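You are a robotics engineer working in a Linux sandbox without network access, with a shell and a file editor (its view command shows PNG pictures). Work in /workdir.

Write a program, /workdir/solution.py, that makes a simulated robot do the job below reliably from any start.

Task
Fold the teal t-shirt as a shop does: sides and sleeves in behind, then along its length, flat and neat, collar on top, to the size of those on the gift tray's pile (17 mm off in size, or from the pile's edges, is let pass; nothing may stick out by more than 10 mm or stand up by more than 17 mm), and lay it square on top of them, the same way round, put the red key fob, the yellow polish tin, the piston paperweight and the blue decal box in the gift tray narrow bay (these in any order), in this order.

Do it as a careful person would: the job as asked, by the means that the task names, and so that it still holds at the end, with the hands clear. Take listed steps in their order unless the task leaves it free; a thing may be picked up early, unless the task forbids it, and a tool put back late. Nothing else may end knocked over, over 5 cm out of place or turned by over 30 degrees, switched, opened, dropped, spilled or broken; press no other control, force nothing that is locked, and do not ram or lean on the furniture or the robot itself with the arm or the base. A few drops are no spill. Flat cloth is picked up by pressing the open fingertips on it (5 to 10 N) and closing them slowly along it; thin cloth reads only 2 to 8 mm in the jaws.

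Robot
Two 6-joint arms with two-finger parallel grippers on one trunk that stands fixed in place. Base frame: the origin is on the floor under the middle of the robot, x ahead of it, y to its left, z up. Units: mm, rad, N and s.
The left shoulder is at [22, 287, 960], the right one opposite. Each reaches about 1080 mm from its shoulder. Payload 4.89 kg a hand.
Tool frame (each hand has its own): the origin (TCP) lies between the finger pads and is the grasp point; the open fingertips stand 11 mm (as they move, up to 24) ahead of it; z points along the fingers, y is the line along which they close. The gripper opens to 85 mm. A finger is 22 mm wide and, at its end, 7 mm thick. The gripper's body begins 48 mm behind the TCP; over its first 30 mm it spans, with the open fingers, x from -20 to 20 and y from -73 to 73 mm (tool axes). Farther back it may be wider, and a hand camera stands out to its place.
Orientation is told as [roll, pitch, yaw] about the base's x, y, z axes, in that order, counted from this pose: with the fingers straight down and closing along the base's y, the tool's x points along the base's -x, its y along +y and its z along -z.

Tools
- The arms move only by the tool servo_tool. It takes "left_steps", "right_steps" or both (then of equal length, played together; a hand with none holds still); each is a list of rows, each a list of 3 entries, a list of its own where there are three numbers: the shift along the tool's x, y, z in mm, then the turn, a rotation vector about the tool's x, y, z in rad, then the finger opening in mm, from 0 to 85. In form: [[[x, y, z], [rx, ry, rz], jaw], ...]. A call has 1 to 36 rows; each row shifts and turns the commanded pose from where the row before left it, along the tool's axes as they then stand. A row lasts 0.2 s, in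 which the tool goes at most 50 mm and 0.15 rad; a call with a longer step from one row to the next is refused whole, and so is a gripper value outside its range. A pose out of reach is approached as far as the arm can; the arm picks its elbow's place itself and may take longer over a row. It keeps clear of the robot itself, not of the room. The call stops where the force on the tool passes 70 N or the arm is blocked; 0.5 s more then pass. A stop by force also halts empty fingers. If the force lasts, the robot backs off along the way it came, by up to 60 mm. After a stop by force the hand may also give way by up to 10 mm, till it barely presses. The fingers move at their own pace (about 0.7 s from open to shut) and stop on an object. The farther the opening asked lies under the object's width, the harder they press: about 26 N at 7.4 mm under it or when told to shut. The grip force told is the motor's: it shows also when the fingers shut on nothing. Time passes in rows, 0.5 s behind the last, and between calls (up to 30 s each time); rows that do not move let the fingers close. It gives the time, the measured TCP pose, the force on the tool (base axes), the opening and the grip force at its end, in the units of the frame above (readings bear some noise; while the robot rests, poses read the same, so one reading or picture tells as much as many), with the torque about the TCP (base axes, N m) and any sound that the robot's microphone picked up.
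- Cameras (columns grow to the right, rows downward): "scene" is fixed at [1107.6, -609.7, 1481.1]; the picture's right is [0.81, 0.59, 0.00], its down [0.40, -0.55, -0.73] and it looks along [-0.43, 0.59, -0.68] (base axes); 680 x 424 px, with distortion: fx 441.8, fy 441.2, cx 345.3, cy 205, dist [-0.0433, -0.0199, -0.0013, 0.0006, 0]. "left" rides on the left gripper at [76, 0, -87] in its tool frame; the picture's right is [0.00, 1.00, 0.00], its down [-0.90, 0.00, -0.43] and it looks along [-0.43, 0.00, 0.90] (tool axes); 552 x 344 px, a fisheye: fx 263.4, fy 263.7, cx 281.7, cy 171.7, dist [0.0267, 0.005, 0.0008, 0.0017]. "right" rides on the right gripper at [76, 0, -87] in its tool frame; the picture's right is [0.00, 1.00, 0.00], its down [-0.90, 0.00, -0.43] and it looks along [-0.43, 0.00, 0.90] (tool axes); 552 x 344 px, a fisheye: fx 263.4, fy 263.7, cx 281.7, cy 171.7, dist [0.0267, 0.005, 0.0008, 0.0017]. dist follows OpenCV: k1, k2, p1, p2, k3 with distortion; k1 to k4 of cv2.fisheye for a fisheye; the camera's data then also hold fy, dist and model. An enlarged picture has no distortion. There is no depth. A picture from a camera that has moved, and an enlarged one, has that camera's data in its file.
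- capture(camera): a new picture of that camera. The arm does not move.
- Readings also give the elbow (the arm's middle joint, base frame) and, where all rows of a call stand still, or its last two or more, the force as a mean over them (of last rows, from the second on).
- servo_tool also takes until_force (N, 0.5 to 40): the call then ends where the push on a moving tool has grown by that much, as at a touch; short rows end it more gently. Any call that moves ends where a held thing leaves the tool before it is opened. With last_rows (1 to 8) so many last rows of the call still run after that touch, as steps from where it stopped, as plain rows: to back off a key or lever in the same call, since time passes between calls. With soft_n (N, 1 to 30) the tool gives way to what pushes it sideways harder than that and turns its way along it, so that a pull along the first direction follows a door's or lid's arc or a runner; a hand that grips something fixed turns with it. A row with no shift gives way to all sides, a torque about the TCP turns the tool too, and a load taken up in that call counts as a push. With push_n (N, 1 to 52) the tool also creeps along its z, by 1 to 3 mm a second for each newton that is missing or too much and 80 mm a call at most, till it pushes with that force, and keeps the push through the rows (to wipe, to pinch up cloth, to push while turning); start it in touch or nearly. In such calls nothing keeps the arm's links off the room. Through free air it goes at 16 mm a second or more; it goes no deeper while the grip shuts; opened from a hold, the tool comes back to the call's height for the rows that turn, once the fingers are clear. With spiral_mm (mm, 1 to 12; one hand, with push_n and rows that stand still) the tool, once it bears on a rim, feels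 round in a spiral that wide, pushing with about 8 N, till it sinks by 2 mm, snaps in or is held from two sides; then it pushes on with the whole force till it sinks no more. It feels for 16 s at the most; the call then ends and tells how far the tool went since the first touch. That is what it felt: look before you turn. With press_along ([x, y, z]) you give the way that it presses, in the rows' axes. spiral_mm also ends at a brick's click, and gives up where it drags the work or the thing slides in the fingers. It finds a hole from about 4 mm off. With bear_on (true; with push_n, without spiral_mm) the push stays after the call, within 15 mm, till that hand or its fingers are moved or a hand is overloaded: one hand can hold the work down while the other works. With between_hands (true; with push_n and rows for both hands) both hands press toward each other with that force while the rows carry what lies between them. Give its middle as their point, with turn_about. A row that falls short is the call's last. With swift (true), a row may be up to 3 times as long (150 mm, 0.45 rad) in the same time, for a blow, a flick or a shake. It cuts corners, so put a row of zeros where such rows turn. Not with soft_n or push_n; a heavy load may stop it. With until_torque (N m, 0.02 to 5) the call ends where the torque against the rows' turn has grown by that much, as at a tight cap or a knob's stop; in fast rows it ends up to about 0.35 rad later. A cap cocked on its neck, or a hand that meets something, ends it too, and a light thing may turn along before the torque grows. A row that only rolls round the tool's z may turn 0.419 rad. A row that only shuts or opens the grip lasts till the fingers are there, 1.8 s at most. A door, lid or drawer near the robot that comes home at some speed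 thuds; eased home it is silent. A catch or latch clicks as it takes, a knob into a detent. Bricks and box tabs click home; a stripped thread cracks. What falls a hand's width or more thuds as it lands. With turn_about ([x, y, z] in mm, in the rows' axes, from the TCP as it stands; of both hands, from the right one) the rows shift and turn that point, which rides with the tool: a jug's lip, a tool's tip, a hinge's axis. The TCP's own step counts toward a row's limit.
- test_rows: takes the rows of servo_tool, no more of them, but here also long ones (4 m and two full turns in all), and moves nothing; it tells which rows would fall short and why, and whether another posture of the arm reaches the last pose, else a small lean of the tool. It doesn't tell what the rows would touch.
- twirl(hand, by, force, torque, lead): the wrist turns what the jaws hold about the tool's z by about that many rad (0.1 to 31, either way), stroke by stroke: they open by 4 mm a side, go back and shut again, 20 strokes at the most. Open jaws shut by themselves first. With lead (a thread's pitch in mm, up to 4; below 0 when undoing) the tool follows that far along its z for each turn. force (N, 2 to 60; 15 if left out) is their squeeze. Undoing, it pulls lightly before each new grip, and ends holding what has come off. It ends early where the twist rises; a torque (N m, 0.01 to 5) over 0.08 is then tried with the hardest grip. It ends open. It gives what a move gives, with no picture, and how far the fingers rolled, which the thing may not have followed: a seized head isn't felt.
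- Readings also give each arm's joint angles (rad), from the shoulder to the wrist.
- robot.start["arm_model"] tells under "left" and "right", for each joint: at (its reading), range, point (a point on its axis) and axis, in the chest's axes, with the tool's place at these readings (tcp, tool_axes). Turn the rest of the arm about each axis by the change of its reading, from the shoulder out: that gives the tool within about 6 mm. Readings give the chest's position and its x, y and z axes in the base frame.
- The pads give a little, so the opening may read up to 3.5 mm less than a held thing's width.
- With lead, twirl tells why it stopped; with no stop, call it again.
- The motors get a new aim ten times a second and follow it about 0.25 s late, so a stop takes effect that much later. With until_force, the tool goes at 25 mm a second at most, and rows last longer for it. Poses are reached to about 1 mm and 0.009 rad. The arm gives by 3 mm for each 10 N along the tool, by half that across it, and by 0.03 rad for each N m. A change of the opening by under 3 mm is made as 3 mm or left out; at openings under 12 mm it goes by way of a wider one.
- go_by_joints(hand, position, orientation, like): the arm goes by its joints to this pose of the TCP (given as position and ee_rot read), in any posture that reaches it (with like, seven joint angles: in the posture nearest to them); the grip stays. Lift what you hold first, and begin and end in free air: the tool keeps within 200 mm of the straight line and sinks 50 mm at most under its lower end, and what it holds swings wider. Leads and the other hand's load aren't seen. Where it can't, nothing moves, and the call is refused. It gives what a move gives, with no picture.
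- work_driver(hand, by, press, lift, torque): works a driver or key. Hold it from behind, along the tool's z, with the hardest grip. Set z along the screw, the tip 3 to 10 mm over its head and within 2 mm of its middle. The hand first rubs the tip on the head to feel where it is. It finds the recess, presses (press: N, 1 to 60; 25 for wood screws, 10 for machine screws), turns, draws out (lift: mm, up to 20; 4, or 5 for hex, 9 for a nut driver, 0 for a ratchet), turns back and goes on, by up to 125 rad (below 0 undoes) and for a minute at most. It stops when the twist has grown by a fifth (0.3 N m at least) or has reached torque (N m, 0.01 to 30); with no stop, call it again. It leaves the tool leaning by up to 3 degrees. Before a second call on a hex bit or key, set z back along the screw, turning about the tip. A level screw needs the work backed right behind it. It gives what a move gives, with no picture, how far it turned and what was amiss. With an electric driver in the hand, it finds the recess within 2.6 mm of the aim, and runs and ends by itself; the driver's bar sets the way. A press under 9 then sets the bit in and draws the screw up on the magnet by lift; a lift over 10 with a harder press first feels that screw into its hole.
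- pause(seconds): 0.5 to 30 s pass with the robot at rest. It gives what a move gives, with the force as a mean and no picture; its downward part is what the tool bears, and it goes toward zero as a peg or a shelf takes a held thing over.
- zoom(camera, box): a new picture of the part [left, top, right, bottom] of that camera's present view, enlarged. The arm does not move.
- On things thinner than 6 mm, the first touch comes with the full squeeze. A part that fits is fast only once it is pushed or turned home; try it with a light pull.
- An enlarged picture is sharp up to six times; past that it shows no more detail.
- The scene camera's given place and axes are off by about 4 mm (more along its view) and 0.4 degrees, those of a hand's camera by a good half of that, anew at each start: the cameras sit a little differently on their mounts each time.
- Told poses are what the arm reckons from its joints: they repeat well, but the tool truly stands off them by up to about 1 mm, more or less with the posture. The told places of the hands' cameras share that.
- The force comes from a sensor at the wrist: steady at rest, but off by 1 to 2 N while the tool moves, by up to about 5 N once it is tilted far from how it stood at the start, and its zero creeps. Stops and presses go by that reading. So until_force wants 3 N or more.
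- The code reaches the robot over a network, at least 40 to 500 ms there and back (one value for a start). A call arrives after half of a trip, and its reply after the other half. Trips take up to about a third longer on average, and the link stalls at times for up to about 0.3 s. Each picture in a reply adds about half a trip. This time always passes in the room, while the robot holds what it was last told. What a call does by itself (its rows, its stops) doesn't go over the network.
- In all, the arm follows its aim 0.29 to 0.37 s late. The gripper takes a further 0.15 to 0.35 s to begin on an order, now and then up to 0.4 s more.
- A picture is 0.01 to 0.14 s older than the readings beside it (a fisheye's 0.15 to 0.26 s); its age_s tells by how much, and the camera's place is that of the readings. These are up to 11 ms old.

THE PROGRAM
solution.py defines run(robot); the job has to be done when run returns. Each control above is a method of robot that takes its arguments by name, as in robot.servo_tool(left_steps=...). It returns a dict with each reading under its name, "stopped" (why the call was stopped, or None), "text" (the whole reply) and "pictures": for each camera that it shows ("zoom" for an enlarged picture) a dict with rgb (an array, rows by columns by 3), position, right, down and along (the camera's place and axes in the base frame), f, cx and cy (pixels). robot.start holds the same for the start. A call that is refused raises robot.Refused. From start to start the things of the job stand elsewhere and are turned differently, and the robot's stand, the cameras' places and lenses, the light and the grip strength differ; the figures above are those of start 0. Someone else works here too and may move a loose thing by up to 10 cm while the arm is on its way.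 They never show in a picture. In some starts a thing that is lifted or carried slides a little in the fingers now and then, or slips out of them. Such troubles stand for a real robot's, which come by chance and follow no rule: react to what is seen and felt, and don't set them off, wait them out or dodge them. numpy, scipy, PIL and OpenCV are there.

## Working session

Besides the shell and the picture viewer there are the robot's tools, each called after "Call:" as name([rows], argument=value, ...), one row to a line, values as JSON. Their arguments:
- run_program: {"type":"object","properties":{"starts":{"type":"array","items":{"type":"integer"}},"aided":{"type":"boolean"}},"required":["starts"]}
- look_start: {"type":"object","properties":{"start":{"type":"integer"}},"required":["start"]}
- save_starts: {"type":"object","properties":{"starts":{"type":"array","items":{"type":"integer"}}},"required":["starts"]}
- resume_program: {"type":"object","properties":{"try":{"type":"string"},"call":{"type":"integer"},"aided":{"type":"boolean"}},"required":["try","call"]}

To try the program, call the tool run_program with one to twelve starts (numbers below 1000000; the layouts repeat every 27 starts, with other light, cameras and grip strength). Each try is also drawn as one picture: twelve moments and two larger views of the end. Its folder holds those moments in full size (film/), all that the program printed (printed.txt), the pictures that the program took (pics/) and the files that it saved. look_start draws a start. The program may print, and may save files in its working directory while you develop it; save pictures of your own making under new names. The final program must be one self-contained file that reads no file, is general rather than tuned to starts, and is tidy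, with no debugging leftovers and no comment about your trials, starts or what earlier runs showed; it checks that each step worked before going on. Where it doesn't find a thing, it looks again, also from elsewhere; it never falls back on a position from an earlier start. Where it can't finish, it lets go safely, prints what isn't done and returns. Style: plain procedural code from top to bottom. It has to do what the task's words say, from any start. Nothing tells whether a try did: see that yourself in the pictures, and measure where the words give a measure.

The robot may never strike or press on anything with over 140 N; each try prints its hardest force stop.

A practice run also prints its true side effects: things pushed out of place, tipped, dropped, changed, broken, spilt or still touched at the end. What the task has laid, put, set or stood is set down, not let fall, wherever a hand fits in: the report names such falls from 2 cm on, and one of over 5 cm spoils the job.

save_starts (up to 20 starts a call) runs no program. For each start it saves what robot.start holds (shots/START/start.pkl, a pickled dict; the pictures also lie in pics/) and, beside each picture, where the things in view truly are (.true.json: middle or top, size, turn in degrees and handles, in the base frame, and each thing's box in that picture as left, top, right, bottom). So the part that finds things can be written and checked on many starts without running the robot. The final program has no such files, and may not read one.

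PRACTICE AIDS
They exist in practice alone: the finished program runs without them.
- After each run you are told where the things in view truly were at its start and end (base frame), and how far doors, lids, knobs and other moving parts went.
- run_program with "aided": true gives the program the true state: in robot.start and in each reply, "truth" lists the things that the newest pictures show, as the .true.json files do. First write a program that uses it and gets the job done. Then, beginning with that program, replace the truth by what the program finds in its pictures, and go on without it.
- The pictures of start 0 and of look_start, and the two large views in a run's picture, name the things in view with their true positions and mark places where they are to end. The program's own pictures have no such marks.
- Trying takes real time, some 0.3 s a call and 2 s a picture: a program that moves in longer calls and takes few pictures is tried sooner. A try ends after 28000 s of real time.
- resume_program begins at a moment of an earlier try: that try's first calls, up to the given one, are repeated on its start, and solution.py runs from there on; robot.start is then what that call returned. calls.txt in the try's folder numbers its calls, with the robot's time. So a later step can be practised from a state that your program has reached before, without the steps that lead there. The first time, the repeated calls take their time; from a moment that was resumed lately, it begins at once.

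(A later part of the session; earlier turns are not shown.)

```bash
cd /workdir; mkdir -p dev; cat > dev/sheet.py <<'E'
import pickle,numpy as np,cv2,json
from PIL import Image
for k in range(3):
    ims=[]
    for i in range(9*k,9*k+9):
        s=pickle.load(open(f'shots/{i}/start.pkl','rb'))
        im=s['pictures']['scene']['rgb'].copy()
        im=cv2.resize(im,(680,424))
        cv2.putText(im,str(i),(10,30),0,1,(255,255,0),2)
        ims.append(im)
    Image.fromarray(np.vstack([np.hstack(ims[r*3:r*3+3]) for r in range(3)])).save(f'dev/sheet{k}.png')
for i in range(27):
    s=pickle.load(open(f'shots/{i}/start.pkl','rb'))
    t=json.load(open(f'shots/{i}/pics/000_scene.true.json'))
    print(i,s['pictures']['scene']['position'],s['pictures']['scene']['rgb'].shape,s['left_position'],s['right_position'],s['chest position'])
    for th in t['things']:
        print('   ',{k:v for k,v in th.items() if k not in('box','corners','tilt')})
E
python3 dev/sheet.py
```

```text
0 [1107.6 -609.7 1481.1] (424, 680, 3) [541.6, 144.7, 1069.1] [540.0, -347.2, 1041.0] [0.2, 0.2, 960.1]
    {'name': 'teal t-shirt', 'centre': [913.0, 400.0, 742.0], 'top_z': 749.0, 'own_corners': [[700.0, 589.0, 742.0], [666.0, 258.0, 742.0], [1002.0, 138.0, 743.0], [1052.0, 640.0, 743.0]], 'lies_open': 1.0, 'neck': [1115.0, 380.0, 742.0]}
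    {'name': 'red key fob', 'centre': [891.0, -275.0, 748.0], 'size': [34.0, 68.0, 17.0], 'yaw': -64.0, 'foot_top_z': [740.0, 757.0]}
    {'name': 'gift tray narrow bay', 'top': [743.0, -38.0, 744.0], 'size': [272.0, 86.0], 'yaw': -96.0}
    {'name': 'yellow polish tin', 'centre': [774.0, -271.0, 751.0], 'size': [53.0, 53.0, 22.0], 'yaw': 122.0, 'foot_top_z': [740.0, 762.0]}
    {'name': 'piston paperweight', 'centre': [677.0, -259.0, 759.0], 'size': [42.0, 42.0, 39.0], 'yaw': 171.0, 'foot_top_z': [740.0, 779.0]}
    {'name': 'blue decal box', 'centre': [815.0, -373.0, 750.0], 'size': [34.0, 56.0, 20.0], 'yaw': -17.0, 'foot_top_z': [740.0, 760.0]}
1 [1069.2  440.8 1626.4] (424, 680, 3) [548.4, 116.6, 1006.7] [677.1, -416.1, 1063.8] [0.1, -0.0, 960.1]
    {'name': 'teal t-shirt', 'centre': [882.0, 374.0, 742.0], 'top_z': 748.0, 'own_corners': [[686.0, 581.0, 742.0], [623.0, 254.0, 742.0], [947.0, 104.0, 743.0], [1042.0, 600.0, 743.0]], 'lies_open': 1.0, 'neck': [1081.0, 335.0, 742.0]}
    {'name': 'red key fob', 'centre': [912.0, -321.0, 748.0], 'size': [34.0, 68.0, 17.0], 'yaw': -43.0, 'foot_top_z': [740.0, 757.0]}
    {'name': 'gift tray narrow bay', 'top': [691.0, -116.0, 744.0], 'size': [272.0, 86.0], 'yaw': -87.0}
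    {'name': 'yellow polish tin', 'centre': [721.0, -355.0, 751.0], 'size': [53.0, 53.0, 22.0], 'yaw': 69.0, 'foot_top_z': [740.0, 762.0]}
    {'name': 'piston paperweight', 'centre': [670.0, -445.0, 759.0], 'size': [42.0, 42.0, 39.0], 'yaw': -108.0, 'foot_top_z': [740.0, 779.0]}
    {'name': 'blue decal box', 'centre': [828.0, -350.0, 750.0], 'size': [34.0, 56.0, 20.0], 'yaw': -64.0, 'foot_top_z': [740.0, 760.0]}
2 [1009.  -489.7 1658.8] (424, 680, 3) [551.0, 101.5, 1077.8] [507.2, -323.9, 1019.4] [-0.0, -0.1, 959.9]
    {'name': 'teal t-shirt', 'centre': [887.0, 431.0, 742.0], 'top_z': 749.0, 'own_corners': [[693.0, 640.0, 742.0], [627.0, 313.0, 742.0], [950.0, 161.0, 743.0], [1049.0, 655.0, 743.0]], 'lies_open': 1.0, 'neck': [1086.0, 391.0, 742.0]}
    {'name': 'red key fob', 'centre': [734.0, -309.0, 748.0], 'size': [34.0, 68.0, 17.0], 'yaw': 5.0, 'foot_top_z': [740.0, 757.0]}
    {'name': 'gift tray narrow bay', 'top': [743.0, -96.0, 744.0], 'size': [272.0, 86.0], 'yaw': -93.0}
    {'name': 'yellow polish tin', 'centre': [648.0, -306.0, 751.0], 'size': [53.0, 53.0, 22.0], 'yaw': -4.0, 'foot_top_z': [740.0, 762.0]}
    {'name': 'piston paperweight', 'centre': [725.0, -394.0, 759.0], 'size': [42.0, 42.0, 39.0], 'yaw': -79.0, 'foot_top_z': [740.0, 779.0]}
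    {'name': 'blue decal box', 'centre': [879.0, -382.0, 750.0], 'size': [34.0, 56.0, 20.0], 'yaw': 39.0, 'foot_top_z': [740.0, 760.0]}
3 [1086.6 -632.1 1528.4] (424, 680, 3) [553.4, 89.6, 986.5] [524.0, -288.1, 1071.4] [-0.0, -0.0, 959.8]
    {'name': 'teal t-shirt', 'centre': [962.0, 338.0, 742.0], 'top_z': 748.0, 'own_corners': [[751.0, 530.0, 742.0], [713.0, 199.0, 742.0], [1047.0, 75.0, 743.0], [1105.0, 576.0, 743.0]], 'lies_open': 1.0, 'neck': [1164.0, 315.0, 742.0]}
    {'name': 'red key fob', 'centre': [901.0, -319.0, 748.0], 'size': [34.0, 68.0, 17.0], 'yaw': 127.0, 'foot_top_z': [740.0, 757.0]}
    {'name': 'gift tray narrow bay', 'top': [807.0, -96.0, 744.0], 'size': [272.0, 86.0], 'yaw': -93.0}
    {'name': 'yellow polish tin', 'centre': [705.0, -327.0, 751.0], 'size': [53.0, 53.0, 22.0], 'yaw': 15.0, 'foot_top_z': [740.0, 762.0]}
    {'name': 'piston paperweight', 'centre': [757.0, -420.0, 759.0], 'size': [42.0, 42.0, 39.0], 'yaw': -101.0, 'foot_top_z': [740.0, 779.0]}
    {'name': 'blue decal box', 'centre': [911.0, -430.0, 750.0], 'size': [34.0, 56.0, 20.0], 'yaw': -126.0, 'foot_top_z': [740.0, 760.0]}
4 [ 791.  -628.1 1653.2] (424, 680, 3) [544.9, 130.2, 1018.5] [584.5, -378.6, 998.7] [-0.0, 0.0, 960.0]
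    {'name': 'teal t-shirt', 'centre': [897.0, 429.0, 742.0], 'top_z': 748.0, 'own_corners': [[693.0, 628.0, 742.0], [643.0, 299.0, 742.0], [973.0, 163.0, 743.0], [1048.0, 662.0, 743.0]], 'lies_open': 1.0, 'neck': [1098.0, 399.0, 742.0]}
    {'name': 'red key fob', 'centre': [860.0, -280.0, 748.0], 'size': [34.0, 68.0, 17.0], 'yaw': -109.0, 'foot_top_z': [740.0, 757.0]}
    {'name': 'gift tray narrow bay', 'top': [764.0, -30.0, 744.0], 'size': [272.0, 86.0], 'yaw': -95.0}
    {'name': 'yellow polish tin', 'centre': [672.0, -263.0, 751.0], 'size': [53.0, 53.0, 22.0], 'yaw': -3.0, 'foot_top_z': [740.0, 762.0]}
    {'name': 'piston paperweight', 'centre': [712.0, -329.0, 759.0], 'size': [42.0, 42.0, 39.0], 'yaw': 176.0, 'foot_top_z': [740.0, 779.0]}
    {'name': 'blue decal box', 'centre': [698.0, -420.0, 750.0], 'size': [34.0, 56.0, 20.0], 'yaw': -72.0, 'foot_top_z': [740.0, 760.0]}
5 [1114.5  399.1 1596.6] (424, 680, 3) [533.7, 171.3, 1060.2] [493.8, -368.5, 1014.4] [-0.0, -0.2, 960.1]
    {'name': 'teal t-shirt', 'centre': [843.0, 369.0, 742.0], 'top_z': 748.0, 'own_corners': [[609.0, 532.0, 742.0], [615.0, 199.0, 742.0], [962.0, 119.0, 743.0], [953.0, 623.0, 743.0]], 'lies_open': 1.0, 'neck': [1046.0, 373.0, 742.0]}
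    {'name': 'red key fob', 'centre': [839.0, -318.0, 748.0], 'size': [34.0, 68.0, 17.0], 'yaw': -106.0, 'foot_top_z': [740.0, 757.0]}
    {'name': 'gift tray narrow bay', 'top': [698.0, -108.0, 744.0], 'size': [272.0, 86.0], 'yaw': -88.0}
    {'name': 'yellow polish tin', 'centre': [736.0, -318.0, 751.0], 'size': [53.0, 53.0, 22.0], 'yaw': 96.0, 'foot_top_z': [740.0, 762.0]}
    {'name': 'piston paperweight', 'centre': [661.0, -372.0, 759.0], 'size': [42.0, 42.0, 39.0], 'yaw': -21.0, 'foot_top_z': [740.0, 779.0]}
    {'name': 'blue decal box', 'centre': [775.0, -435.0, 750.0], 'size': [34.0, 56.0, 20.0], 'yaw': 139.0, 'foot_top_z': [740.0, 760.0]}
6 [ 441.8 -521.  1598.4] (424, 680, 3) [701.1, 329.8, 982.2] [519.1, -210.7, 981.8] [0.2, 0.0, 959.9]
    {'name': 'teal t-shirt', 'centre': [877.0, 521.0, 742.0], 'top_z': 748.0, 'own_corners': [[643.0, 685.0, 742.0], [646.0, 352.0, 742.0], [993.0, 269.0, 743.0], [989.0, 774.0, 743.0]], 'lies_open': 1.0, 'neck': [1079.0, 522.0, 742.0]}
    {'name': 'red key fob', 'centre': [926.0, -183.0, 748.0], 'size': [34.0, 68.0, 17.0], 'yaw': 99.0, 'foot_top_z': [740.0, 757.0]}
    {'name': 'gift tray narrow bay', 'top': [763.0, 61.0, 744.0], 'size': [272.0, 86.0], 'yaw': -90.0}
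    {'name': 'yellow polish tin', 'centre': [649.0, -153.0, 751.0], 'size': [53.0, 53.0, 22.0], 'yaw': 140.0, 'foot_top_z': [740.0, 762.0]}
    {'name': 'piston paperweight', 'centre': [735.0, -177.0, 759.0], 'size': [42.0, 42.0, 39.0], 'yaw': -135.0, 'foot_top_z': [740.0, 779.0]}
    {'name': 'blue decal box', 'centre': [853.0, -312.0, 750.0], 'size': [34.0, 56.0, 20.0], 'yaw': -103.0, 'foot_top_z': [740.0, 760.0]}
    {'name': 'gift tray', 'centre': [918.0, 60.0, 751.0], 'size': [280.0, 404.0, 22.0], 'yaw': -90.0, 'foot_top_z': [740.0, 762.0]}
    {'name': 'folded teal t-shirt', 'centre': [961.0, 61.0, 754.0], 'size': [189.0, 229.0, 21.0], 'yaw': -91.0, 'foot_top_z': [744.0, 765.0]}
7 [1117.8 -427.4 1597.7] (424, 680, 3) [543.5, 138.0, 1061.5] [580.5, -251.1, 995.4] [-0.0, 0.1, 960.0]
    {'name': 'teal t-shirt', 'centre': [892.0, 386.0, 742.0], 'top_z': 748.0, 'own_corners': [[673.0, 568.0, 742.0], [649.0, 236.0, 742.0], [988.0, 126.0, 743.0], [1025.0, 629.0, 743.0]], 'lies_open': 1.0, 'neck': [1094.0, 371.0, 742.0]}
    {'name': 'red key fob', 'centre': [902.0, -242.0, 748.0], 'size': [34.0, 68.0, 17.0], 'yaw': -65.0, 'foot_top_z': [740.0, 757.0]}
    {'name': 'gift tray narrow bay', 'top': [741.0, -51.0, 744.0], 'size': [272.0, 86.0], 'yaw': -90.0}
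    {'name': 'yellow polish tin', 'centre': [710.0, -287.0, 751.0], 'size': [53.0, 53.0, 22.0], 'yaw': -20.0, 'foot_top_z': [740.0, 762.0]}
    {'name': 'piston paperweight', 'centre': [706.0, -384.0, 759.0], 'size': [42.0, 42.0, 39.0], 'yaw': 70.0, 'foot_top_z': [740.0, 779.0]}
    {'name': 'blue decal box', 'centre': [867.0, -333.0, 750.0], 'size': [34.0, 56.0, 20.0], 'yaw': -103.0, 'foot_top_z': [740.0, 760.0]}
    {'name': 'gift tray', 'centre': [897.0, -52.0, 751.0], 'size': [280.0, 404.0, 22.0], 'yaw': -90.0, 'foot_top_z': [740.0, 762.0]}
8 [ 825.6  761.9 1513.3] (424, 680, 3) [679.8, 270.9, 1062.4] [376.7, -624.7, 1004.1] [-0.1, -0.1, 960.1]
    {'name': 'teal t-shirt', 'centre': [889.0, 436.0, 742.0], 'top_z': 748.0, 'own_corners': [[675.0, 626.0, 742.0], [641.0, 295.0, 742.0], [976.0, 173.0, 743.0], [1029.0, 675.0, 743.0]], 'lies_open': 1.0, 'neck': [1090.0, 415.0, 742.0]}
    {'name': 'red key fob', 'centre': [817.0, -199.0, 748.0], 'size': [34.0, 68.0, 17.0], 'yaw': 2.0, 'foot_top_z': [740.0, 757.0]}
    {'name': 'gift tray narrow bay', 'top': [691.0, -1.0, 744.0], 'size': [272.0, 86.0], 'yaw': -90.0}
    {'name': 'yellow polish tin', 'centre': [691.0, -217.0, 751.0], 'size': [53.0, 53.0, 22.0], 'yaw': -83.0, 'foot_top_z': [740.0, 762.0]}
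    {'name': 'piston paperweight', 'centre': [715.0, -303.0, 759.0], 'size': [42.0, 42.0, 39.0], 'yaw': -123.0, 'foot_top_z': [740.0, 779.0]}
    {'name': 'blue decal box', 'centre': [852.0, -286.0, 750.0], 'size': [34.0, 56.0, 20.0], 'yaw': -167.0, 'foot_top_z': [740.0, 760.0]}
9 [1053.1 -684.8 1517.8] (424, 680, 3) [618.4, 193.1, 1074.7] [610.4, -319.9, 1047.4] [-0.1, -0.0, 960.0]
    {'name': 'teal t-shirt', 'centre': [912.0, 345.0, 742.0], 'top_z': 748.0, 'own_corners': [[656.0, 469.0, 742.0], [713.0, 141.0, 742.0], [1068.0, 116.0, 743.0], [982.0, 613.0, 743.0]], 'lies_open': 1.0, 'neck': [1112.0, 379.0, 742.0]}
    {'name': 'red key fob', 'centre': [946.0, -296.0, 748.0], 'size': [34.0, 68.0, 17.0], 'yaw': -136.0, 'foot_top_z': [740.0, 757.0]}
    {'name': 'gift tray narrow bay', 'top': [752.0, -77.0, 744.0], 'size': [272.0, 86.0], 'yaw': -90.0}
    {'name': 'yellow polish tin', 'centre': [723.0, -345.0, 751.0], 'size': [53.0, 53.0, 22.0], 'yaw': -106.0, 'foot_top_z': [740.0, 762.0]}
    {'name': 'piston paperweight', 'centre': [705.0, -466.0, 759.0], 'size': [42.0, 42.0, 39.0], 'yaw': -82.0, 'foot_top_z': [740.0, 779.0]}
    {'name': 'blue decal box', 'centre': [780.0, -472.0, 750.0], 'size': [34.0, 56.0, 20.0], 'yaw': -128.0, 'foot_top_z': [740.0, 760.0]}
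10 [ 908.  530. 1597.] (424, 680, 3) [547.6, 118.0, 1062.2] [485.5, -391.1, 983.9] [0.1, 0.0, 959.8]
    {'name': 'teal t-shirt', 'centre': [902.0, 322.0, 742.0], 'top_z': 748.0, 'own_corners': [[699.0, 522.0, 742.0], [648.0, 193.0, 742.0], [976.0, 56.0, 743.0], [1054.0, 554.0, 743.0]], 'lies_open': 1.0, 'neck': [1103.0, 291.0, 742.0]}
    {'name': 'red key fob', 'centre': [759.0, -353.0, 748.0], 'size': [34.0, 68.0, 17.0], 'yaw': -93.0, 'foot_top_z': [740.0, 757.0]}
    {'name': 'gift tray narrow bay', 'top': [723.0, -160.0, 744.0], 'size': [272.0, 86.0], 'yaw': -90.0}
    {'name': 'yellow polish tin', 'centre': [671.0, -371.0, 751.0], 'size': [53.0, 53.0, 22.0], 'yaw': 95.0, 'foot_top_z': [740.0, 762.0]}
    {'name': 'piston paperweight', 'centre': [673.0, -483.0, 759.0], 'size': [42.0, 42.0, 39.0], 'yaw': -177.0, 'foot_top_z': [740.0, 779.0]}
    {'name': 'blue decal box', 'centre': [841.0, -398.0, 750.0], 'size': [34.0, 56.0, 20.0], 'yaw': 69.0, 'foot_top_z': [740.0, 760.0]}
11 [1131.1  351.6 1634.2] (424, 680, 3) [610.1, 256.4, 990.3] [674.6, -253.5, 1049.0] [-0.0, -0.1, 960.0]
    {'name': 'teal t-shirt', 'centre': [846.0, 434.0, 742.0], 'top_z': 748.0, 'own_corners': [[624.0, 614.0, 742.0], [605.0, 282.0, 742.0], [945.0, 176.0, 743.0], [974.0, 680.0, 743.0]], 'lies_open': 1.0, 'neck': [1048.0, 423.0, 742.0]}
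    {'name': 'red key fob', 'centre': [814.0, -247.0, 748.0], 'size': [34.0, 68.0, 17.0], 'yaw': -65.0, 'foot_top_z': [740.0, 757.0]}
    {'name': 'gift tray narrow bay', 'top': [752.0, -48.0, 744.0], 'size': [272.0, 86.0], 'yaw': -86.0}
    {'name': 'yellow polish tin', 'centre': [639.0, -191.0, 751.0], 'size': [53.0, 53.0, 22.0], 'yaw': 49.0, 'foot_top_z': [740.0, 762.0]}
    {'name': 'piston paperweight', 'centre': [724.0, -314.0, 759.0], 'size': [42.0, 42.0, 39.0], 'yaw': -168.0, 'foot_top_z': [740.0, 779.0]}
    {'name': 'blue decal box', 'centre': [916.0, -260.0, 750.0], 'size': [34.0, 56.0, 20.0], 'yaw': -133.0, 'foot_top_z': [740.0, 760.0]}
    {'name': 'gift tray', 'centre': [907.0, -37.0, 751.0], 'size': [280.0, 404.0, 22.0], 'yaw': -86.0, 'foot_top_z': [740.0, 762.0]}
12 [1176.3 -641.6 1409.6] (424, 680, 3) [548.4, 112.1, 1005.1] [634.6, -468.6, 1036.4] [0.1, -0.0, 959.9]
    {'name': 'teal t-shirt', 'centre': [856.0, 358.0, 742.0], 'top_z': 748.0, 'own_corners': [[640.0, 544.0, 742.0], [611.0, 212.0, 742.0], [949.0, 97.0, 743.0], [992.0, 600.0, 743.0]], 'lies_open': 1.0, 'neck': [1058.0, 341.0, 742.0]}
    {'name': 'red key fob', 'centre': [810.0, -321.0, 748.0], 'size': [34.0, 68.0, 17.0], 'yaw': -69.0, 'foot_top_z': [740.0, 757.0]}
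    {'name': 'gift tray narrow bay', 'top': [741.0, -123.0, 744.0], 'size': [272.0, 86.0], 'yaw': -85.0}
    {'name': 'yellow polish tin', 'centre': [676.0, -340.0, 751.0], 'size': [53.0, 53.0, 22.0], 'yaw': 149.0, 'foot_top_z': [740.0, 762.0]}
    {'name': 'piston paperweight', 'centre': [687.0, -463.0, 759.0], 'size': [42.0, 42.0, 39.0], 'yaw': -103.0, 'foot_top_z': [740.0, 779.0]}
    {'name': 'blue decal box', 'centre': [758.0, -429.0, 750.0], 'size': [34.0, 56.0, 20.0], 'yaw': 93.0, 'foot_top_z': [740.0, 760.0]}
13 [ 593.3  666.8 1426.6] (424, 680, 3) [558.9, 50.7, 1068.9] [656.0, -384.5, 991.0] [-0.0, -0.1, 959.9]
    {'name': 'teal t-shirt', 'centre': [884.0, 294.0, 742.0], 'top_z': 748.0, 'own_corners': [[680.0, 493.0, 742.0], [630.0, 164.0, 742.0], [960.0, 27.0, 743.0], [1035.0, 526.0, 743.0]], 'lies_open': 1.0, 'neck': [1085.0, 264.0, 742.0]}
    {'name': 'red key fob', 'centre': [654.0, -385.0, 748.0], 'size': [34.0, 68.0, 17.0], 'yaw': -13.0, 'foot_top_z': [740.0, 757.0]}
    {'name': 'gift tray narrow bay', 'top': [769.0, -139.0, 744.0], 'size': [272.0, 86.0], 'yaw': -97.0}
    {'name': 'yellow polish tin', 'centre': [645.0, -287.0, 751.0], 'size': [53.0, 53.0, 22.0], 'yaw': 166.0, 'foot_top_z': [740.0, 762.0]}
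    {'name': 'piston paperweight', 'centre': [677.0, -513.0, 759.0], 'size': [42.0, 42.0, 39.0], 'yaw': 1.0, 'foot_top_z': [740.0, 779.0]}
    {'name': 'blue decal box', 'centre': [920.0, -424.0, 750.0], 'size': [34.0, 56.0, 20.0], 'yaw': -70.0, 'foot_top_z': [740.0, 760.0]}
    {'name': 'gift tray', 'centre': [923.0, -158.0, 751.0], 'size': [280.0, 404.0, 22.0], 'yaw': -97.0, 'foot_top_z': [740.0, 762.0]}
    {'name': 'folded teal t-shirt', 'centre': [966.0, -163.0, 754.0], 'size': [189.0, 229.0, 21.0], 'yaw': -98.0, 'foot_top_z': [744.0, 765.0]}
14 [1079.4 -501.2 1572.3] (424, 680, 3) [528.8, 183.2, 1060.1] [584.7, -327.5, 1067.2] [0.0, 0.0, 959.9]
    {'name': 'teal t-shirt', 'centre': [886.0, 397.0, 742.0], 'top_z': 748.0, 'own_corners': [[669.0, 583.0, 742.0], [640.0, 252.0, 742.0], [977.0, 136.0, 743.0], [1022.0, 638.0, 743.0]], 'lies_open': 1.0, 'neck': [1087.0, 379.0, 742.0]}
    {'name': 'red key fob', 'centre': [822.0, -276.0, 748.0], 'size': [34.0, 68.0, 17.0], 'yaw': -91.0, 'foot_top_z': [740.0, 757.0]}
    {'name': 'gift tray narrow bay', 'top': [695.0, -23.0, 744.0], 'size': [272.0, 86.0], 'yaw': -94.0}
    {'name': 'yellow polish tin', 'centre': [694.0, -374.0, 751.0], 'size': [53.0, 53.0, 22.0], 'yaw': -166.0, 'foot_top_z': [740.0, 762.0]}
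    {'name': 'piston paperweight', 'centre': [733.0, -293.0, 759.0], 'size': [42.0, 42.0, 39.0], 'yaw': -141.0, 'foot_top_z': [740.0, 779.0]}
    {'name': 'blue decal box', 'centre': [827.0, -349.0, 750.0], 'size': [34.0, 56.0, 20.0], 'yaw': 123.0, 'foot_top_z': [740.0, 760.0]}
15 [ 868.8  568.6 1658.7] (424, 680, 3) [616.5, 160.2, 1009.8] [578.0, -379.0, 1059.5] [-0.0, 0.2, 960.0]
    {'name': 'teal t-shirt', 'centre': [864.0, 450.0, 742.0], 'top_z': 749.0, 'own_corners': [[634.0, 620.0, 742.0], [629.0, 287.0, 742.0], [974.0, 195.0, 743.0], [982.0, 700.0, 743.0]], 'lies_open': 1.0, 'neck': [1066.0, 446.0, 742.0]}
    {'name': 'red key fob', 'centre': [845.0, -265.0, 748.0], 'size': [34.0, 68.0, 17.0], 'yaw': -93.0, 'foot_top_z': [740.0, 757.0]}
    {'name': 'gift tray narrow bay', 'top': [740.0, -27.0, 744.0], 'size': [272.0, 86.0], 'yaw': -96.0}
    {'name': 'yellow polish tin', 'centre': [711.0, -283.0, 751.0], 'size': [53.0, 53.0, 22.0], 'yaw': -106.0, 'foot_top_z': [740.0, 762.0]}
    {'name': 'piston paperweight', 'centre': [683.0, -389.0, 759.0], 'size': [42.0, 42.0, 39.0], 'yaw': 179.0, 'foot_top_z': [740.0, 779.0]}
    {'name': 'blue decal box', 'centre': [914.0, -338.0, 750.0], 'size': [34.0, 56.0, 20.0], 'yaw': -103.0, 'foot_top_z': [740.0, 760.0]}
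    {'name': 'gift tray', 'centre': [895.0, -42.0, 751.0], 'size': [280.0, 404.0, 22.0], 'yaw': -96.0, 'foot_top_z': [740.0, 762.0]}
16 [1118.9 -320.5 1698.4] (424, 680, 3) [671.0, 172.9, 1003.0] [608.8, -362.7, 1077.8] [-0.1, -0.1, 959.9]
    {'name': 'teal t-shirt', 'centre': [871.0, 435.0, 742.0], 'top_z': 751.0, 'own_corners': [[615.0, 561.0, 742.0], [670.0, 232.0, 742.0], [1025.0, 205.0, 743.0], [943.0, 702.0, 743.0]], 'lies_open': 1.0, 'neck': [1071.0, 468.0, 742.0]}
    {'name': 'red key fob', 'centre': [799.0, -249.0, 748.0], 'size': [34.0, 68.0, 17.0], 'yaw': -98.0, 'foot_top_z': [740.0, 757.0]}
    {'name': 'gift tray narrow bay', 'top': [702.0, -63.0, 744.0], 'size': [272.0, 86.0], 'yaw': -83.0}
    {'name': 'yellow polish tin', 'centre': [691.0, -287.0, 751.0], 'size': [53.0, 53.0, 22.0], 'yaw': 133.0, 'foot_top_z': [740.0, 762.0]}
    {'name': 'piston paperweight', 'centre': [762.0, -408.0, 759.0], 'size': [42.0, 42.0, 39.0], 'yaw': -124.0, 'foot_top_z': [740.0, 779.0]}
    {'name': 'blue decal box', 'centre': [855.0, -330.0, 750.0], 'size': [34.0, 56.0, 20.0], 'yaw': 113.0, 'foot_top_z': [740.0, 760.0]}
    {'name': 'gift tray', 'centre': [857.0, -44.0, 751.0], 'size': [280.0, 404.0, 22.0], 'yaw': -83.0, 'foot_top_z': [740.0, 762.0]}
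    {'name': 'folded teal t-shirt', 'centre': [899.0, -38.0, 754.0], 'size': [189.0, 229.0, 21.0], 'yaw': -84.0, 'foot_top_z': [744.0, 765.0]}
17 [ 825.8 -731.7 1523.6] (424, 680, 3) [625.3, 185.0, 993.1] [631.6, -384.4, 975.3] [0.2, 0.3, 960.1]
    {'name': 'teal t-shirt', 'centre': [865.0, 413.0, 742.0], 'top_z': 748.0, 'own_corners': [[627.0, 570.0, 742.0], [640.0, 238.0, 742.0], [990.0, 166.0, 743.0], [970.0, 670.0, 743.0]], 'lies_open': 1.0, 'neck': [1068.0, 421.0, 742.0]}
    {'name': 'red key fob', 'centre': [755.0, -250.0, 748.0], 'size': [34.0, 68.0, 17.0], 'yaw': -164.0, 'foot_top_z': [740.0, 757.0]}
    {'name': 'gift tray narrow bay', 'top': [776.0, -53.0, 744.0], 'size': [272.0, 86.0], 'yaw': -90.0}
    {'name': 'yellow polish tin', 'centre': [646.0, -287.0, 751.0], 'size': [53.0, 53.0, 22.0], 'yaw': -89.0, 'foot_top_z': [740.0, 762.0]}
    {'name': 'piston paperweight', 'centre': [789.0, -341.0, 759.0], 'size': [42.0, 42.0, 39.0], 'yaw': -79.0, 'foot_top_z': [740.0, 779.0]}
    {'name': 'blue decal box', 'centre': [837.0, -419.0, 750.0], 'size': [34.0, 56.0, 20.0], 'yaw': 118.0, 'foot_top_z': [740.0, 760.0]}
18 [1153.7  419.9 1585.8] (424, 680, 3) [602.3, 94.5, 1068.3] [665.6, -412.4, 994.1] [0.0, 0.1, 960.1]
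    {'name': 'teal t-shirt', 'centre': [858.0, 367.0, 742.0], 'top_z': 748.0, 'own_corners': [[628.0, 536.0, 742.0], [623.0, 203.0, 742.0], [968.0, 113.0, 743.0], [976.0, 617.0, 743.0]], 'lies_open': 1.0, 'neck': [1060.0, 364.0, 742.0]}
    {'name': 'red key fob', 'centre': [948.0, -339.0, 748.0], 'size': [34.0, 68.0, 17.0], 'yaw': -95.0, 'foot_top_z': [740.0, 757.0]}
    {'name': 'gift tray narrow bay', 'top': [712.0, -104.0, 744.0], 'size': [272.0, 86.0], 'yaw': -87.0}
    {'name': 'yellow polish tin', 'centre': [746.0, -321.0, 751.0], 'size': [53.0, 53.0, 22.0], 'yaw': 7.0, 'foot_top_z': [740.0, 762.0]}
    {'name': 'piston paperweight', 'centre': [688.0, -397.0, 759.0], 'size': [42.0, 42.0, 39.0], 'yaw': 9.0, 'foot_top_z': [740.0, 779.0]}
    {'name': 'blue decal box', 'centre': [869.0, -437.0, 750.0], 'size': [34.0, 56.0, 20.0], 'yaw': -157.0, 'foot_top_z': [740.0, 760.0]}
    {'name': 'gift tray', 'centre': [867.0, -96.0, 751.0], 'size': [280.0, 404.0, 22.0], 'yaw': -87.0, 'foot_top_z': [740.0, 762.0]}
19 [ 905.8 -642.2 1579.1] (424, 680, 3) [554.4, 83.1, 1038.6] [681.2, -342.2, 1038.7] [-0.0, -0.1, 960.0]
    {'name': 'teal t-shirt', 'centre': [876.0, 393.0, 742.0], 'top_z': 748.0, 'own_corners': [[653.0, 573.0, 742.0], [635.0, 240.0, 742.0], [975.0, 135.0, 743.0], [1004.0, 639.0, 743.0]], 'lies_open': 1.0, 'neck': [1078.0, 382.0, 742.0]}
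    {'name': 'red key fob', 'centre': [943.0, -343.0, 748.0], 'size': [34.0, 68.0, 17.0], 'yaw': -95.0, 'foot_top_z': [740.0, 757.0]}
    {'name': 'gift tray narrow bay', 'top': [670.0, -82.0, 744.0], 'size': [272.0, 86.0], 'yaw': -90.0}
    {'name': 'yellow polish tin', 'centre': [709.0, -299.0, 751.0], 'size': [53.0, 53.0, 22.0], 'yaw': 123.0, 'foot_top_z': [740.0, 762.0]}
    {'name': 'piston paperweight', 'centre': [649.0, -410.0, 759.0], 'size': [42.0, 42.0, 39.0], 'yaw': -141.0, 'foot_top_z': [740.0, 779.0]}
    {'name': 'blue decal box', 'centre': [846.0, -392.0, 750.0], 'size': [34.0, 56.0, 20.0], 'yaw': 134.0, 'foot_top_z': [740.0, 760.0]}
    {'name': 'gift tray', 'centre': [826.0, -82.0, 751.0], 'size': [280.0, 404.0, 22.0], 'yaw': -90.0, 'foot_top_z': [740.0, 762.0]}
    {'name': 'folded teal t-shirt', 'centre': [868.0, -81.0, 754.0], 'size': [189.0, 229.0, 21.0], 'yaw': -91.0, 'foot_top_z': [744.0, 765.0]}
20 [1201.6 -606.9 1455. ] (424, 680, 3) [579.1, 125.2, 1059.6] [524.9, -351.7, 1045.9] [0.1, 0.0, 959.7]
    {'name': 'teal t-shirt', 'centre': [962.0, 443.0, 742.0], 'top_z': 748.0, 'own_corners': [[739.0, 621.0, 742.0], [722.0, 288.0, 742.0], [1064.0, 185.0, 743.0], [1089.0, 689.0, 743.0]], 'lies_open': 1.0, 'neck': [1165.0, 432.0, 742.0]}
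    {'name': 'red key fob', 'centre': [950.0, -273.0, 748.0], 'size': [34.0, 68.0, 17.0], 'yaw': -138.0, 'foot_top_z': [740.0, 757.0]}
    {'name': 'gift tray narrow bay', 'top': [795.0, -64.0, 744.0], 'size': [272.0, 86.0], 'yaw': -84.0}
    {'name': 'yellow polish tin', 'centre': [837.0, -273.0, 751.0], 'size': [53.0, 53.0, 22.0], 'yaw': -144.0, 'foot_top_z': [740.0, 762.0]}
    {'name': 'piston paperweight', 'centre': [747.0, -362.0, 759.0], 'size': [42.0, 42.0, 39.0], 'yaw': 17.0, 'foot_top_z': [740.0, 779.0]}
    {'name': 'blue decal box', 'centre': [889.0, -363.0, 750.0], 'size': [34.0, 56.0, 20.0], 'yaw': -3.0, 'foot_top_z': [740.0, 760.0]}
21 [1175.5 -491.2 1570.3] (424, 680, 3) [542.1, 145.3, 1035.3] [663.2, -457.8, 1007.5] [-0.1, -0.1, 959.9]
    {'name': 'teal t-shirt', 'centre': [847.0, 446.0, 742.0], 'top_z': 750.0, 'own_corners': [[615.0, 612.0, 742.0], [615.0, 279.0, 742.0], [961.0, 193.0, 743.0], [961.0, 698.0, 743.0]], 'lies_open': 1.0, 'neck': [1049.0, 446.0, 742.0]}
    {'name': 'red key fob', 'centre': [837.0, -283.0, 748.0], 'size': [34.0, 68.0, 17.0], 'yaw': 172.0, 'foot_top_z': [740.0, 757.0]}
    {'name': 'gift tray narrow bay', 'top': [719.0, -53.0, 744.0], 'size': [272.0, 86.0], 'yaw': -90.0}
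    {'name': 'yellow polish tin', 'centre': [698.0, -267.0, 751.0], 'size': [53.0, 53.0, 22.0], 'yaw': -52.0, 'foot_top_z': [740.0, 762.0]}
    {'name': 'piston paperweight', 'centre': [695.0, -406.0, 759.0], 'size': [42.0, 42.0, 39.0], 'yaw': -178.0, 'foot_top_z': [740.0, 779.0]}
    {'name': 'blue decal box', 'centre': [781.0, -400.0, 750.0], 'size': [34.0, 56.0, 20.0], 'yaw': -142.0, 'foot_top_z': [740.0, 760.0]}
22 [1145.3  375.6 1624. ] (424, 680, 3) [560.9, 218.8, 1026.3] [581.1, -388.1, 1013.1] [0.2, -0.0, 960.0]
    {'name': 'teal t-shirt', 'centre': [880.0, 408.0, 742.0], 'top_z': 748.0, 'own_corners': [[646.0, 571.0, 742.0], [651.0, 238.0, 742.0], [999.0, 158.0, 742.0], [991.0, 662.0, 743.0]], 'lies_open': 1.0, 'neck': [1083.0, 411.0, 742.0]}
    {'name': 'red key fob', 'centre': [769.0, -286.0, 748.0], 'size': [34.0, 68.0, 17.0], 'yaw': -58.0, 'foot_top_z': [740.0, 757.0]}
    {'name': 'gift tray narrow bay', 'top': [742.0, -48.0, 744.0], 'size': [272.0, 86.0], 'yaw': -97.0}
    {'name': 'yellow polish tin', 'centre': [675.0, -294.0, 751.0], 'size': [53.0, 53.0, 22.0], 'yaw': 142.0, 'foot_top_z': [740.0, 762.0]}
    {'name': 'piston paperweight', 'centre': [670.0, -377.0, 759.0], 'size': [42.0, 42.0, 39.0], 'yaw': 24.0, 'foot_top_z': [740.0, 779.0]}
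    {'name': 'blue decal box', 'centre': [834.0, -358.0, 750.0], 'size': [34.0, 56.0, 20.0], 'yaw': 99.0, 'foot_top_z': [740.0, 760.0]}
23 [1168.7 -242.5 1675.2] (424, 680, 3) [573.5, 178.0, 1037.6] [646.7, -322.8, 1021.0] [-0.2, -0.2, 960.0]
    {'name': 'teal t-shirt', 'centre': [889.0, 470.0, 742.0], 'top_z': 748.0, 'own_corners': [[641.0, 611.0, 742.0], [677.0, 280.0, 742.0], [1031.0, 232.0, 743.0], [975.0, 733.0, 742.0]], 'lies_open': 1.0, 'neck': [1091.0, 493.0, 742.0]}
    {'name': 'red key fob', 'centre': [850.0, -178.0, 748.0], 'size': [34.0, 68.0, 17.0], 'yaw': -95.0, 'foot_top_z': [740.0, 757.0]}
    {'name': 'gift tray narrow bay', 'top': [691.0, 23.0, 744.0], 'size': [272.0, 86.0], 'yaw': -93.0}
    {'name': 'yellow polish tin', 'centre': [652.0, -200.0, 751.0], 'size': [53.0, 53.0, 22.0], 'yaw': 108.0, 'foot_top_z': [740.0, 762.0]}
    {'name': 'piston paperweight', 'centre': [648.0, -294.0, 759.0], 'size': [42.0, 42.0, 39.0], 'yaw': 59.0, 'foot_top_z': [740.0, 779.0]}
    {'name': 'blue decal box', 'centre': [778.0, -347.0, 750.0], 'size': [34.0, 56.0, 20.0], 'yaw': -154.0, 'foot_top_z': [740.0, 760.0]}
    {'name': 'gift tray', 'centre': [847.0, 15.0, 751.0], 'size': [280.0, 404.0, 22.0], 'yaw': -93.0, 'foot_top_z': [740.0, 762.0]}
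24 [ 902.1 -625.3 1555.5] (424, 680, 3) [582.0, 146.3, 1056.3] [589.7, -291.7, 1043.6] [0.1, 0.1, 960.0]
    {'name': 'teal t-shirt', 'centre': [874.0, 437.0, 742.0], 'top_z': 748.0, 'own_corners': [[619.0, 564.0, 742.0], [673.0, 235.0, 742.0], [1028.0, 206.0, 743.0], [947.0, 704.0, 743.0]], 'lies_open': 1.0, 'neck': [1074.0, 469.0, 742.0]}
    {'name': 'red key fob', 'centre': [873.0, -290.0, 748.0], 'size': [34.0, 68.0, 17.0], 'yaw': 59.0, 'foot_top_z': [740.0, 757.0]}
    {'name': 'gift tray narrow bay', 'top': [674.0, -38.0, 744.0], 'size': [272.0, 86.0], 'yaw': -94.0}
    {'name': 'yellow polish tin', 'centre': [746.0, -271.0, 751.0], 'size': [53.0, 53.0, 22.0], 'yaw': -61.0, 'foot_top_z': [740.0, 762.0]}
    {'name': 'piston paperweight', 'centre': [643.0, -358.0, 759.0], 'size': [42.0, 42.0, 39.0], 'yaw': -24.0, 'foot_top_z': [740.0, 779.0]}
    {'name': 'blue decal box', 'centre': [815.0, -372.0, 750.0], 'size': [34.0, 56.0, 20.0], 'yaw': 86.0, 'foot_top_z': [740.0, 760.0]}
    {'name': 'gift tray', 'centre': [829.0, -47.0, 751.0], 'size': [280.0, 404.0, 22.0], 'yaw': -94.0, 'foot_top_z': [740.0, 762.0]}
25 [ 960.2  647.  1483.3] (424, 680, 3) [539.3, 154.4, 1048.4] [517.9, -214.9, 1021.8] [-0.0, 0.1, 960.0]
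    {'name': 'teal t-shirt', 'centre': [840.0, 391.0, 742.0], 'top_z': 749.0, 'own_corners': [[604.0, 552.0, 742.0], [612.0, 219.0, 742.0], [959.0, 141.0, 743.0], [948.0, 646.0, 743.0]], 'lies_open': 1.0, 'neck': [1042.0, 395.0, 742.0]}
    {'name': 'red key fob', 'centre': [898.0, -251.0, 748.0], 'size': [34.0, 68.0, 17.0], 'yaw': -114.0, 'foot_top_z': [740.0, 757.0]}
    {'name': 'gift tray narrow bay', 'top': [748.0, -32.0, 744.0], 'size': [272.0, 86.0], 'yaw': -92.0}
    {'name': 'yellow polish tin', 'centre': [673.0, -267.0, 751.0], 'size': [53.0, 53.0, 22.0], 'yaw': 46.0, 'foot_top_z': [740.0, 762.0]}
    {'name': 'piston paperweight', 'centre': [718.0, -360.0, 759.0], 'size': [42.0, 42.0, 39.0], 'yaw': -176.0, 'foot_top_z': [740.0, 779.0]}
    {'name': 'blue decal box', 'centre': [800.0, -338.0, 750.0], 'size': [34.0, 56.0, 20.0], 'yaw': 30.0, 'foot_top_z': [740.0, 760.0]}
26 [ 583.4  749.6 1494.5] (424, 680, 3) [541.9, 142.1, 1075.2] [586.6, -338.2, 1068.9] [-0.1, -0.2, 960.1]
    {'name': 'teal t-shirt', 'centre': [900.0, 409.0, 742.0], 'top_z': 748.0, 'own_corners': [[635.0, 514.0, 742.0], [716.0, 191.0, 742.0], [1073.0, 192.0, 743.0], [950.0, 681.0, 743.0]], 'lies_open': 1.0, 'neck': [1097.0, 458.0, 742.0]}
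    {'name': 'red key fob', 'centre': [762.0, -237.0, 748.0], 'size': [34.0, 68.0, 17.0], 'yaw': -84.0, 'foot_top_z': [740.0, 757.0]}
    {'name': 'gift tray narrow bay', 'top': [674.0, -48.0, 744.0], 'size': [272.0, 86.0], 'yaw': -90.0}
    {'name': 'yellow polish tin', 'centre': [677.0, -283.0, 751.0], 'size': [53.0, 53.0, 22.0], 'yaw': -7.0, 'foot_top_z': [740.0, 762.0]}
    {'name': 'piston paperweight', 'centre': [790.0, -343.0, 759.0], 'size': [42.0, 42.0, 39.0], 'yaw': 147.0, 'foot_top_z': [740.0, 779.0]}
    {'name': 'blue decal box', 'centre': [683.0, -367.0, 750.0], 'size': [34.0, 56.0, 20.0], 'yaw': 90.0, 'foot_top_z': [740.0, 760.0]}
```

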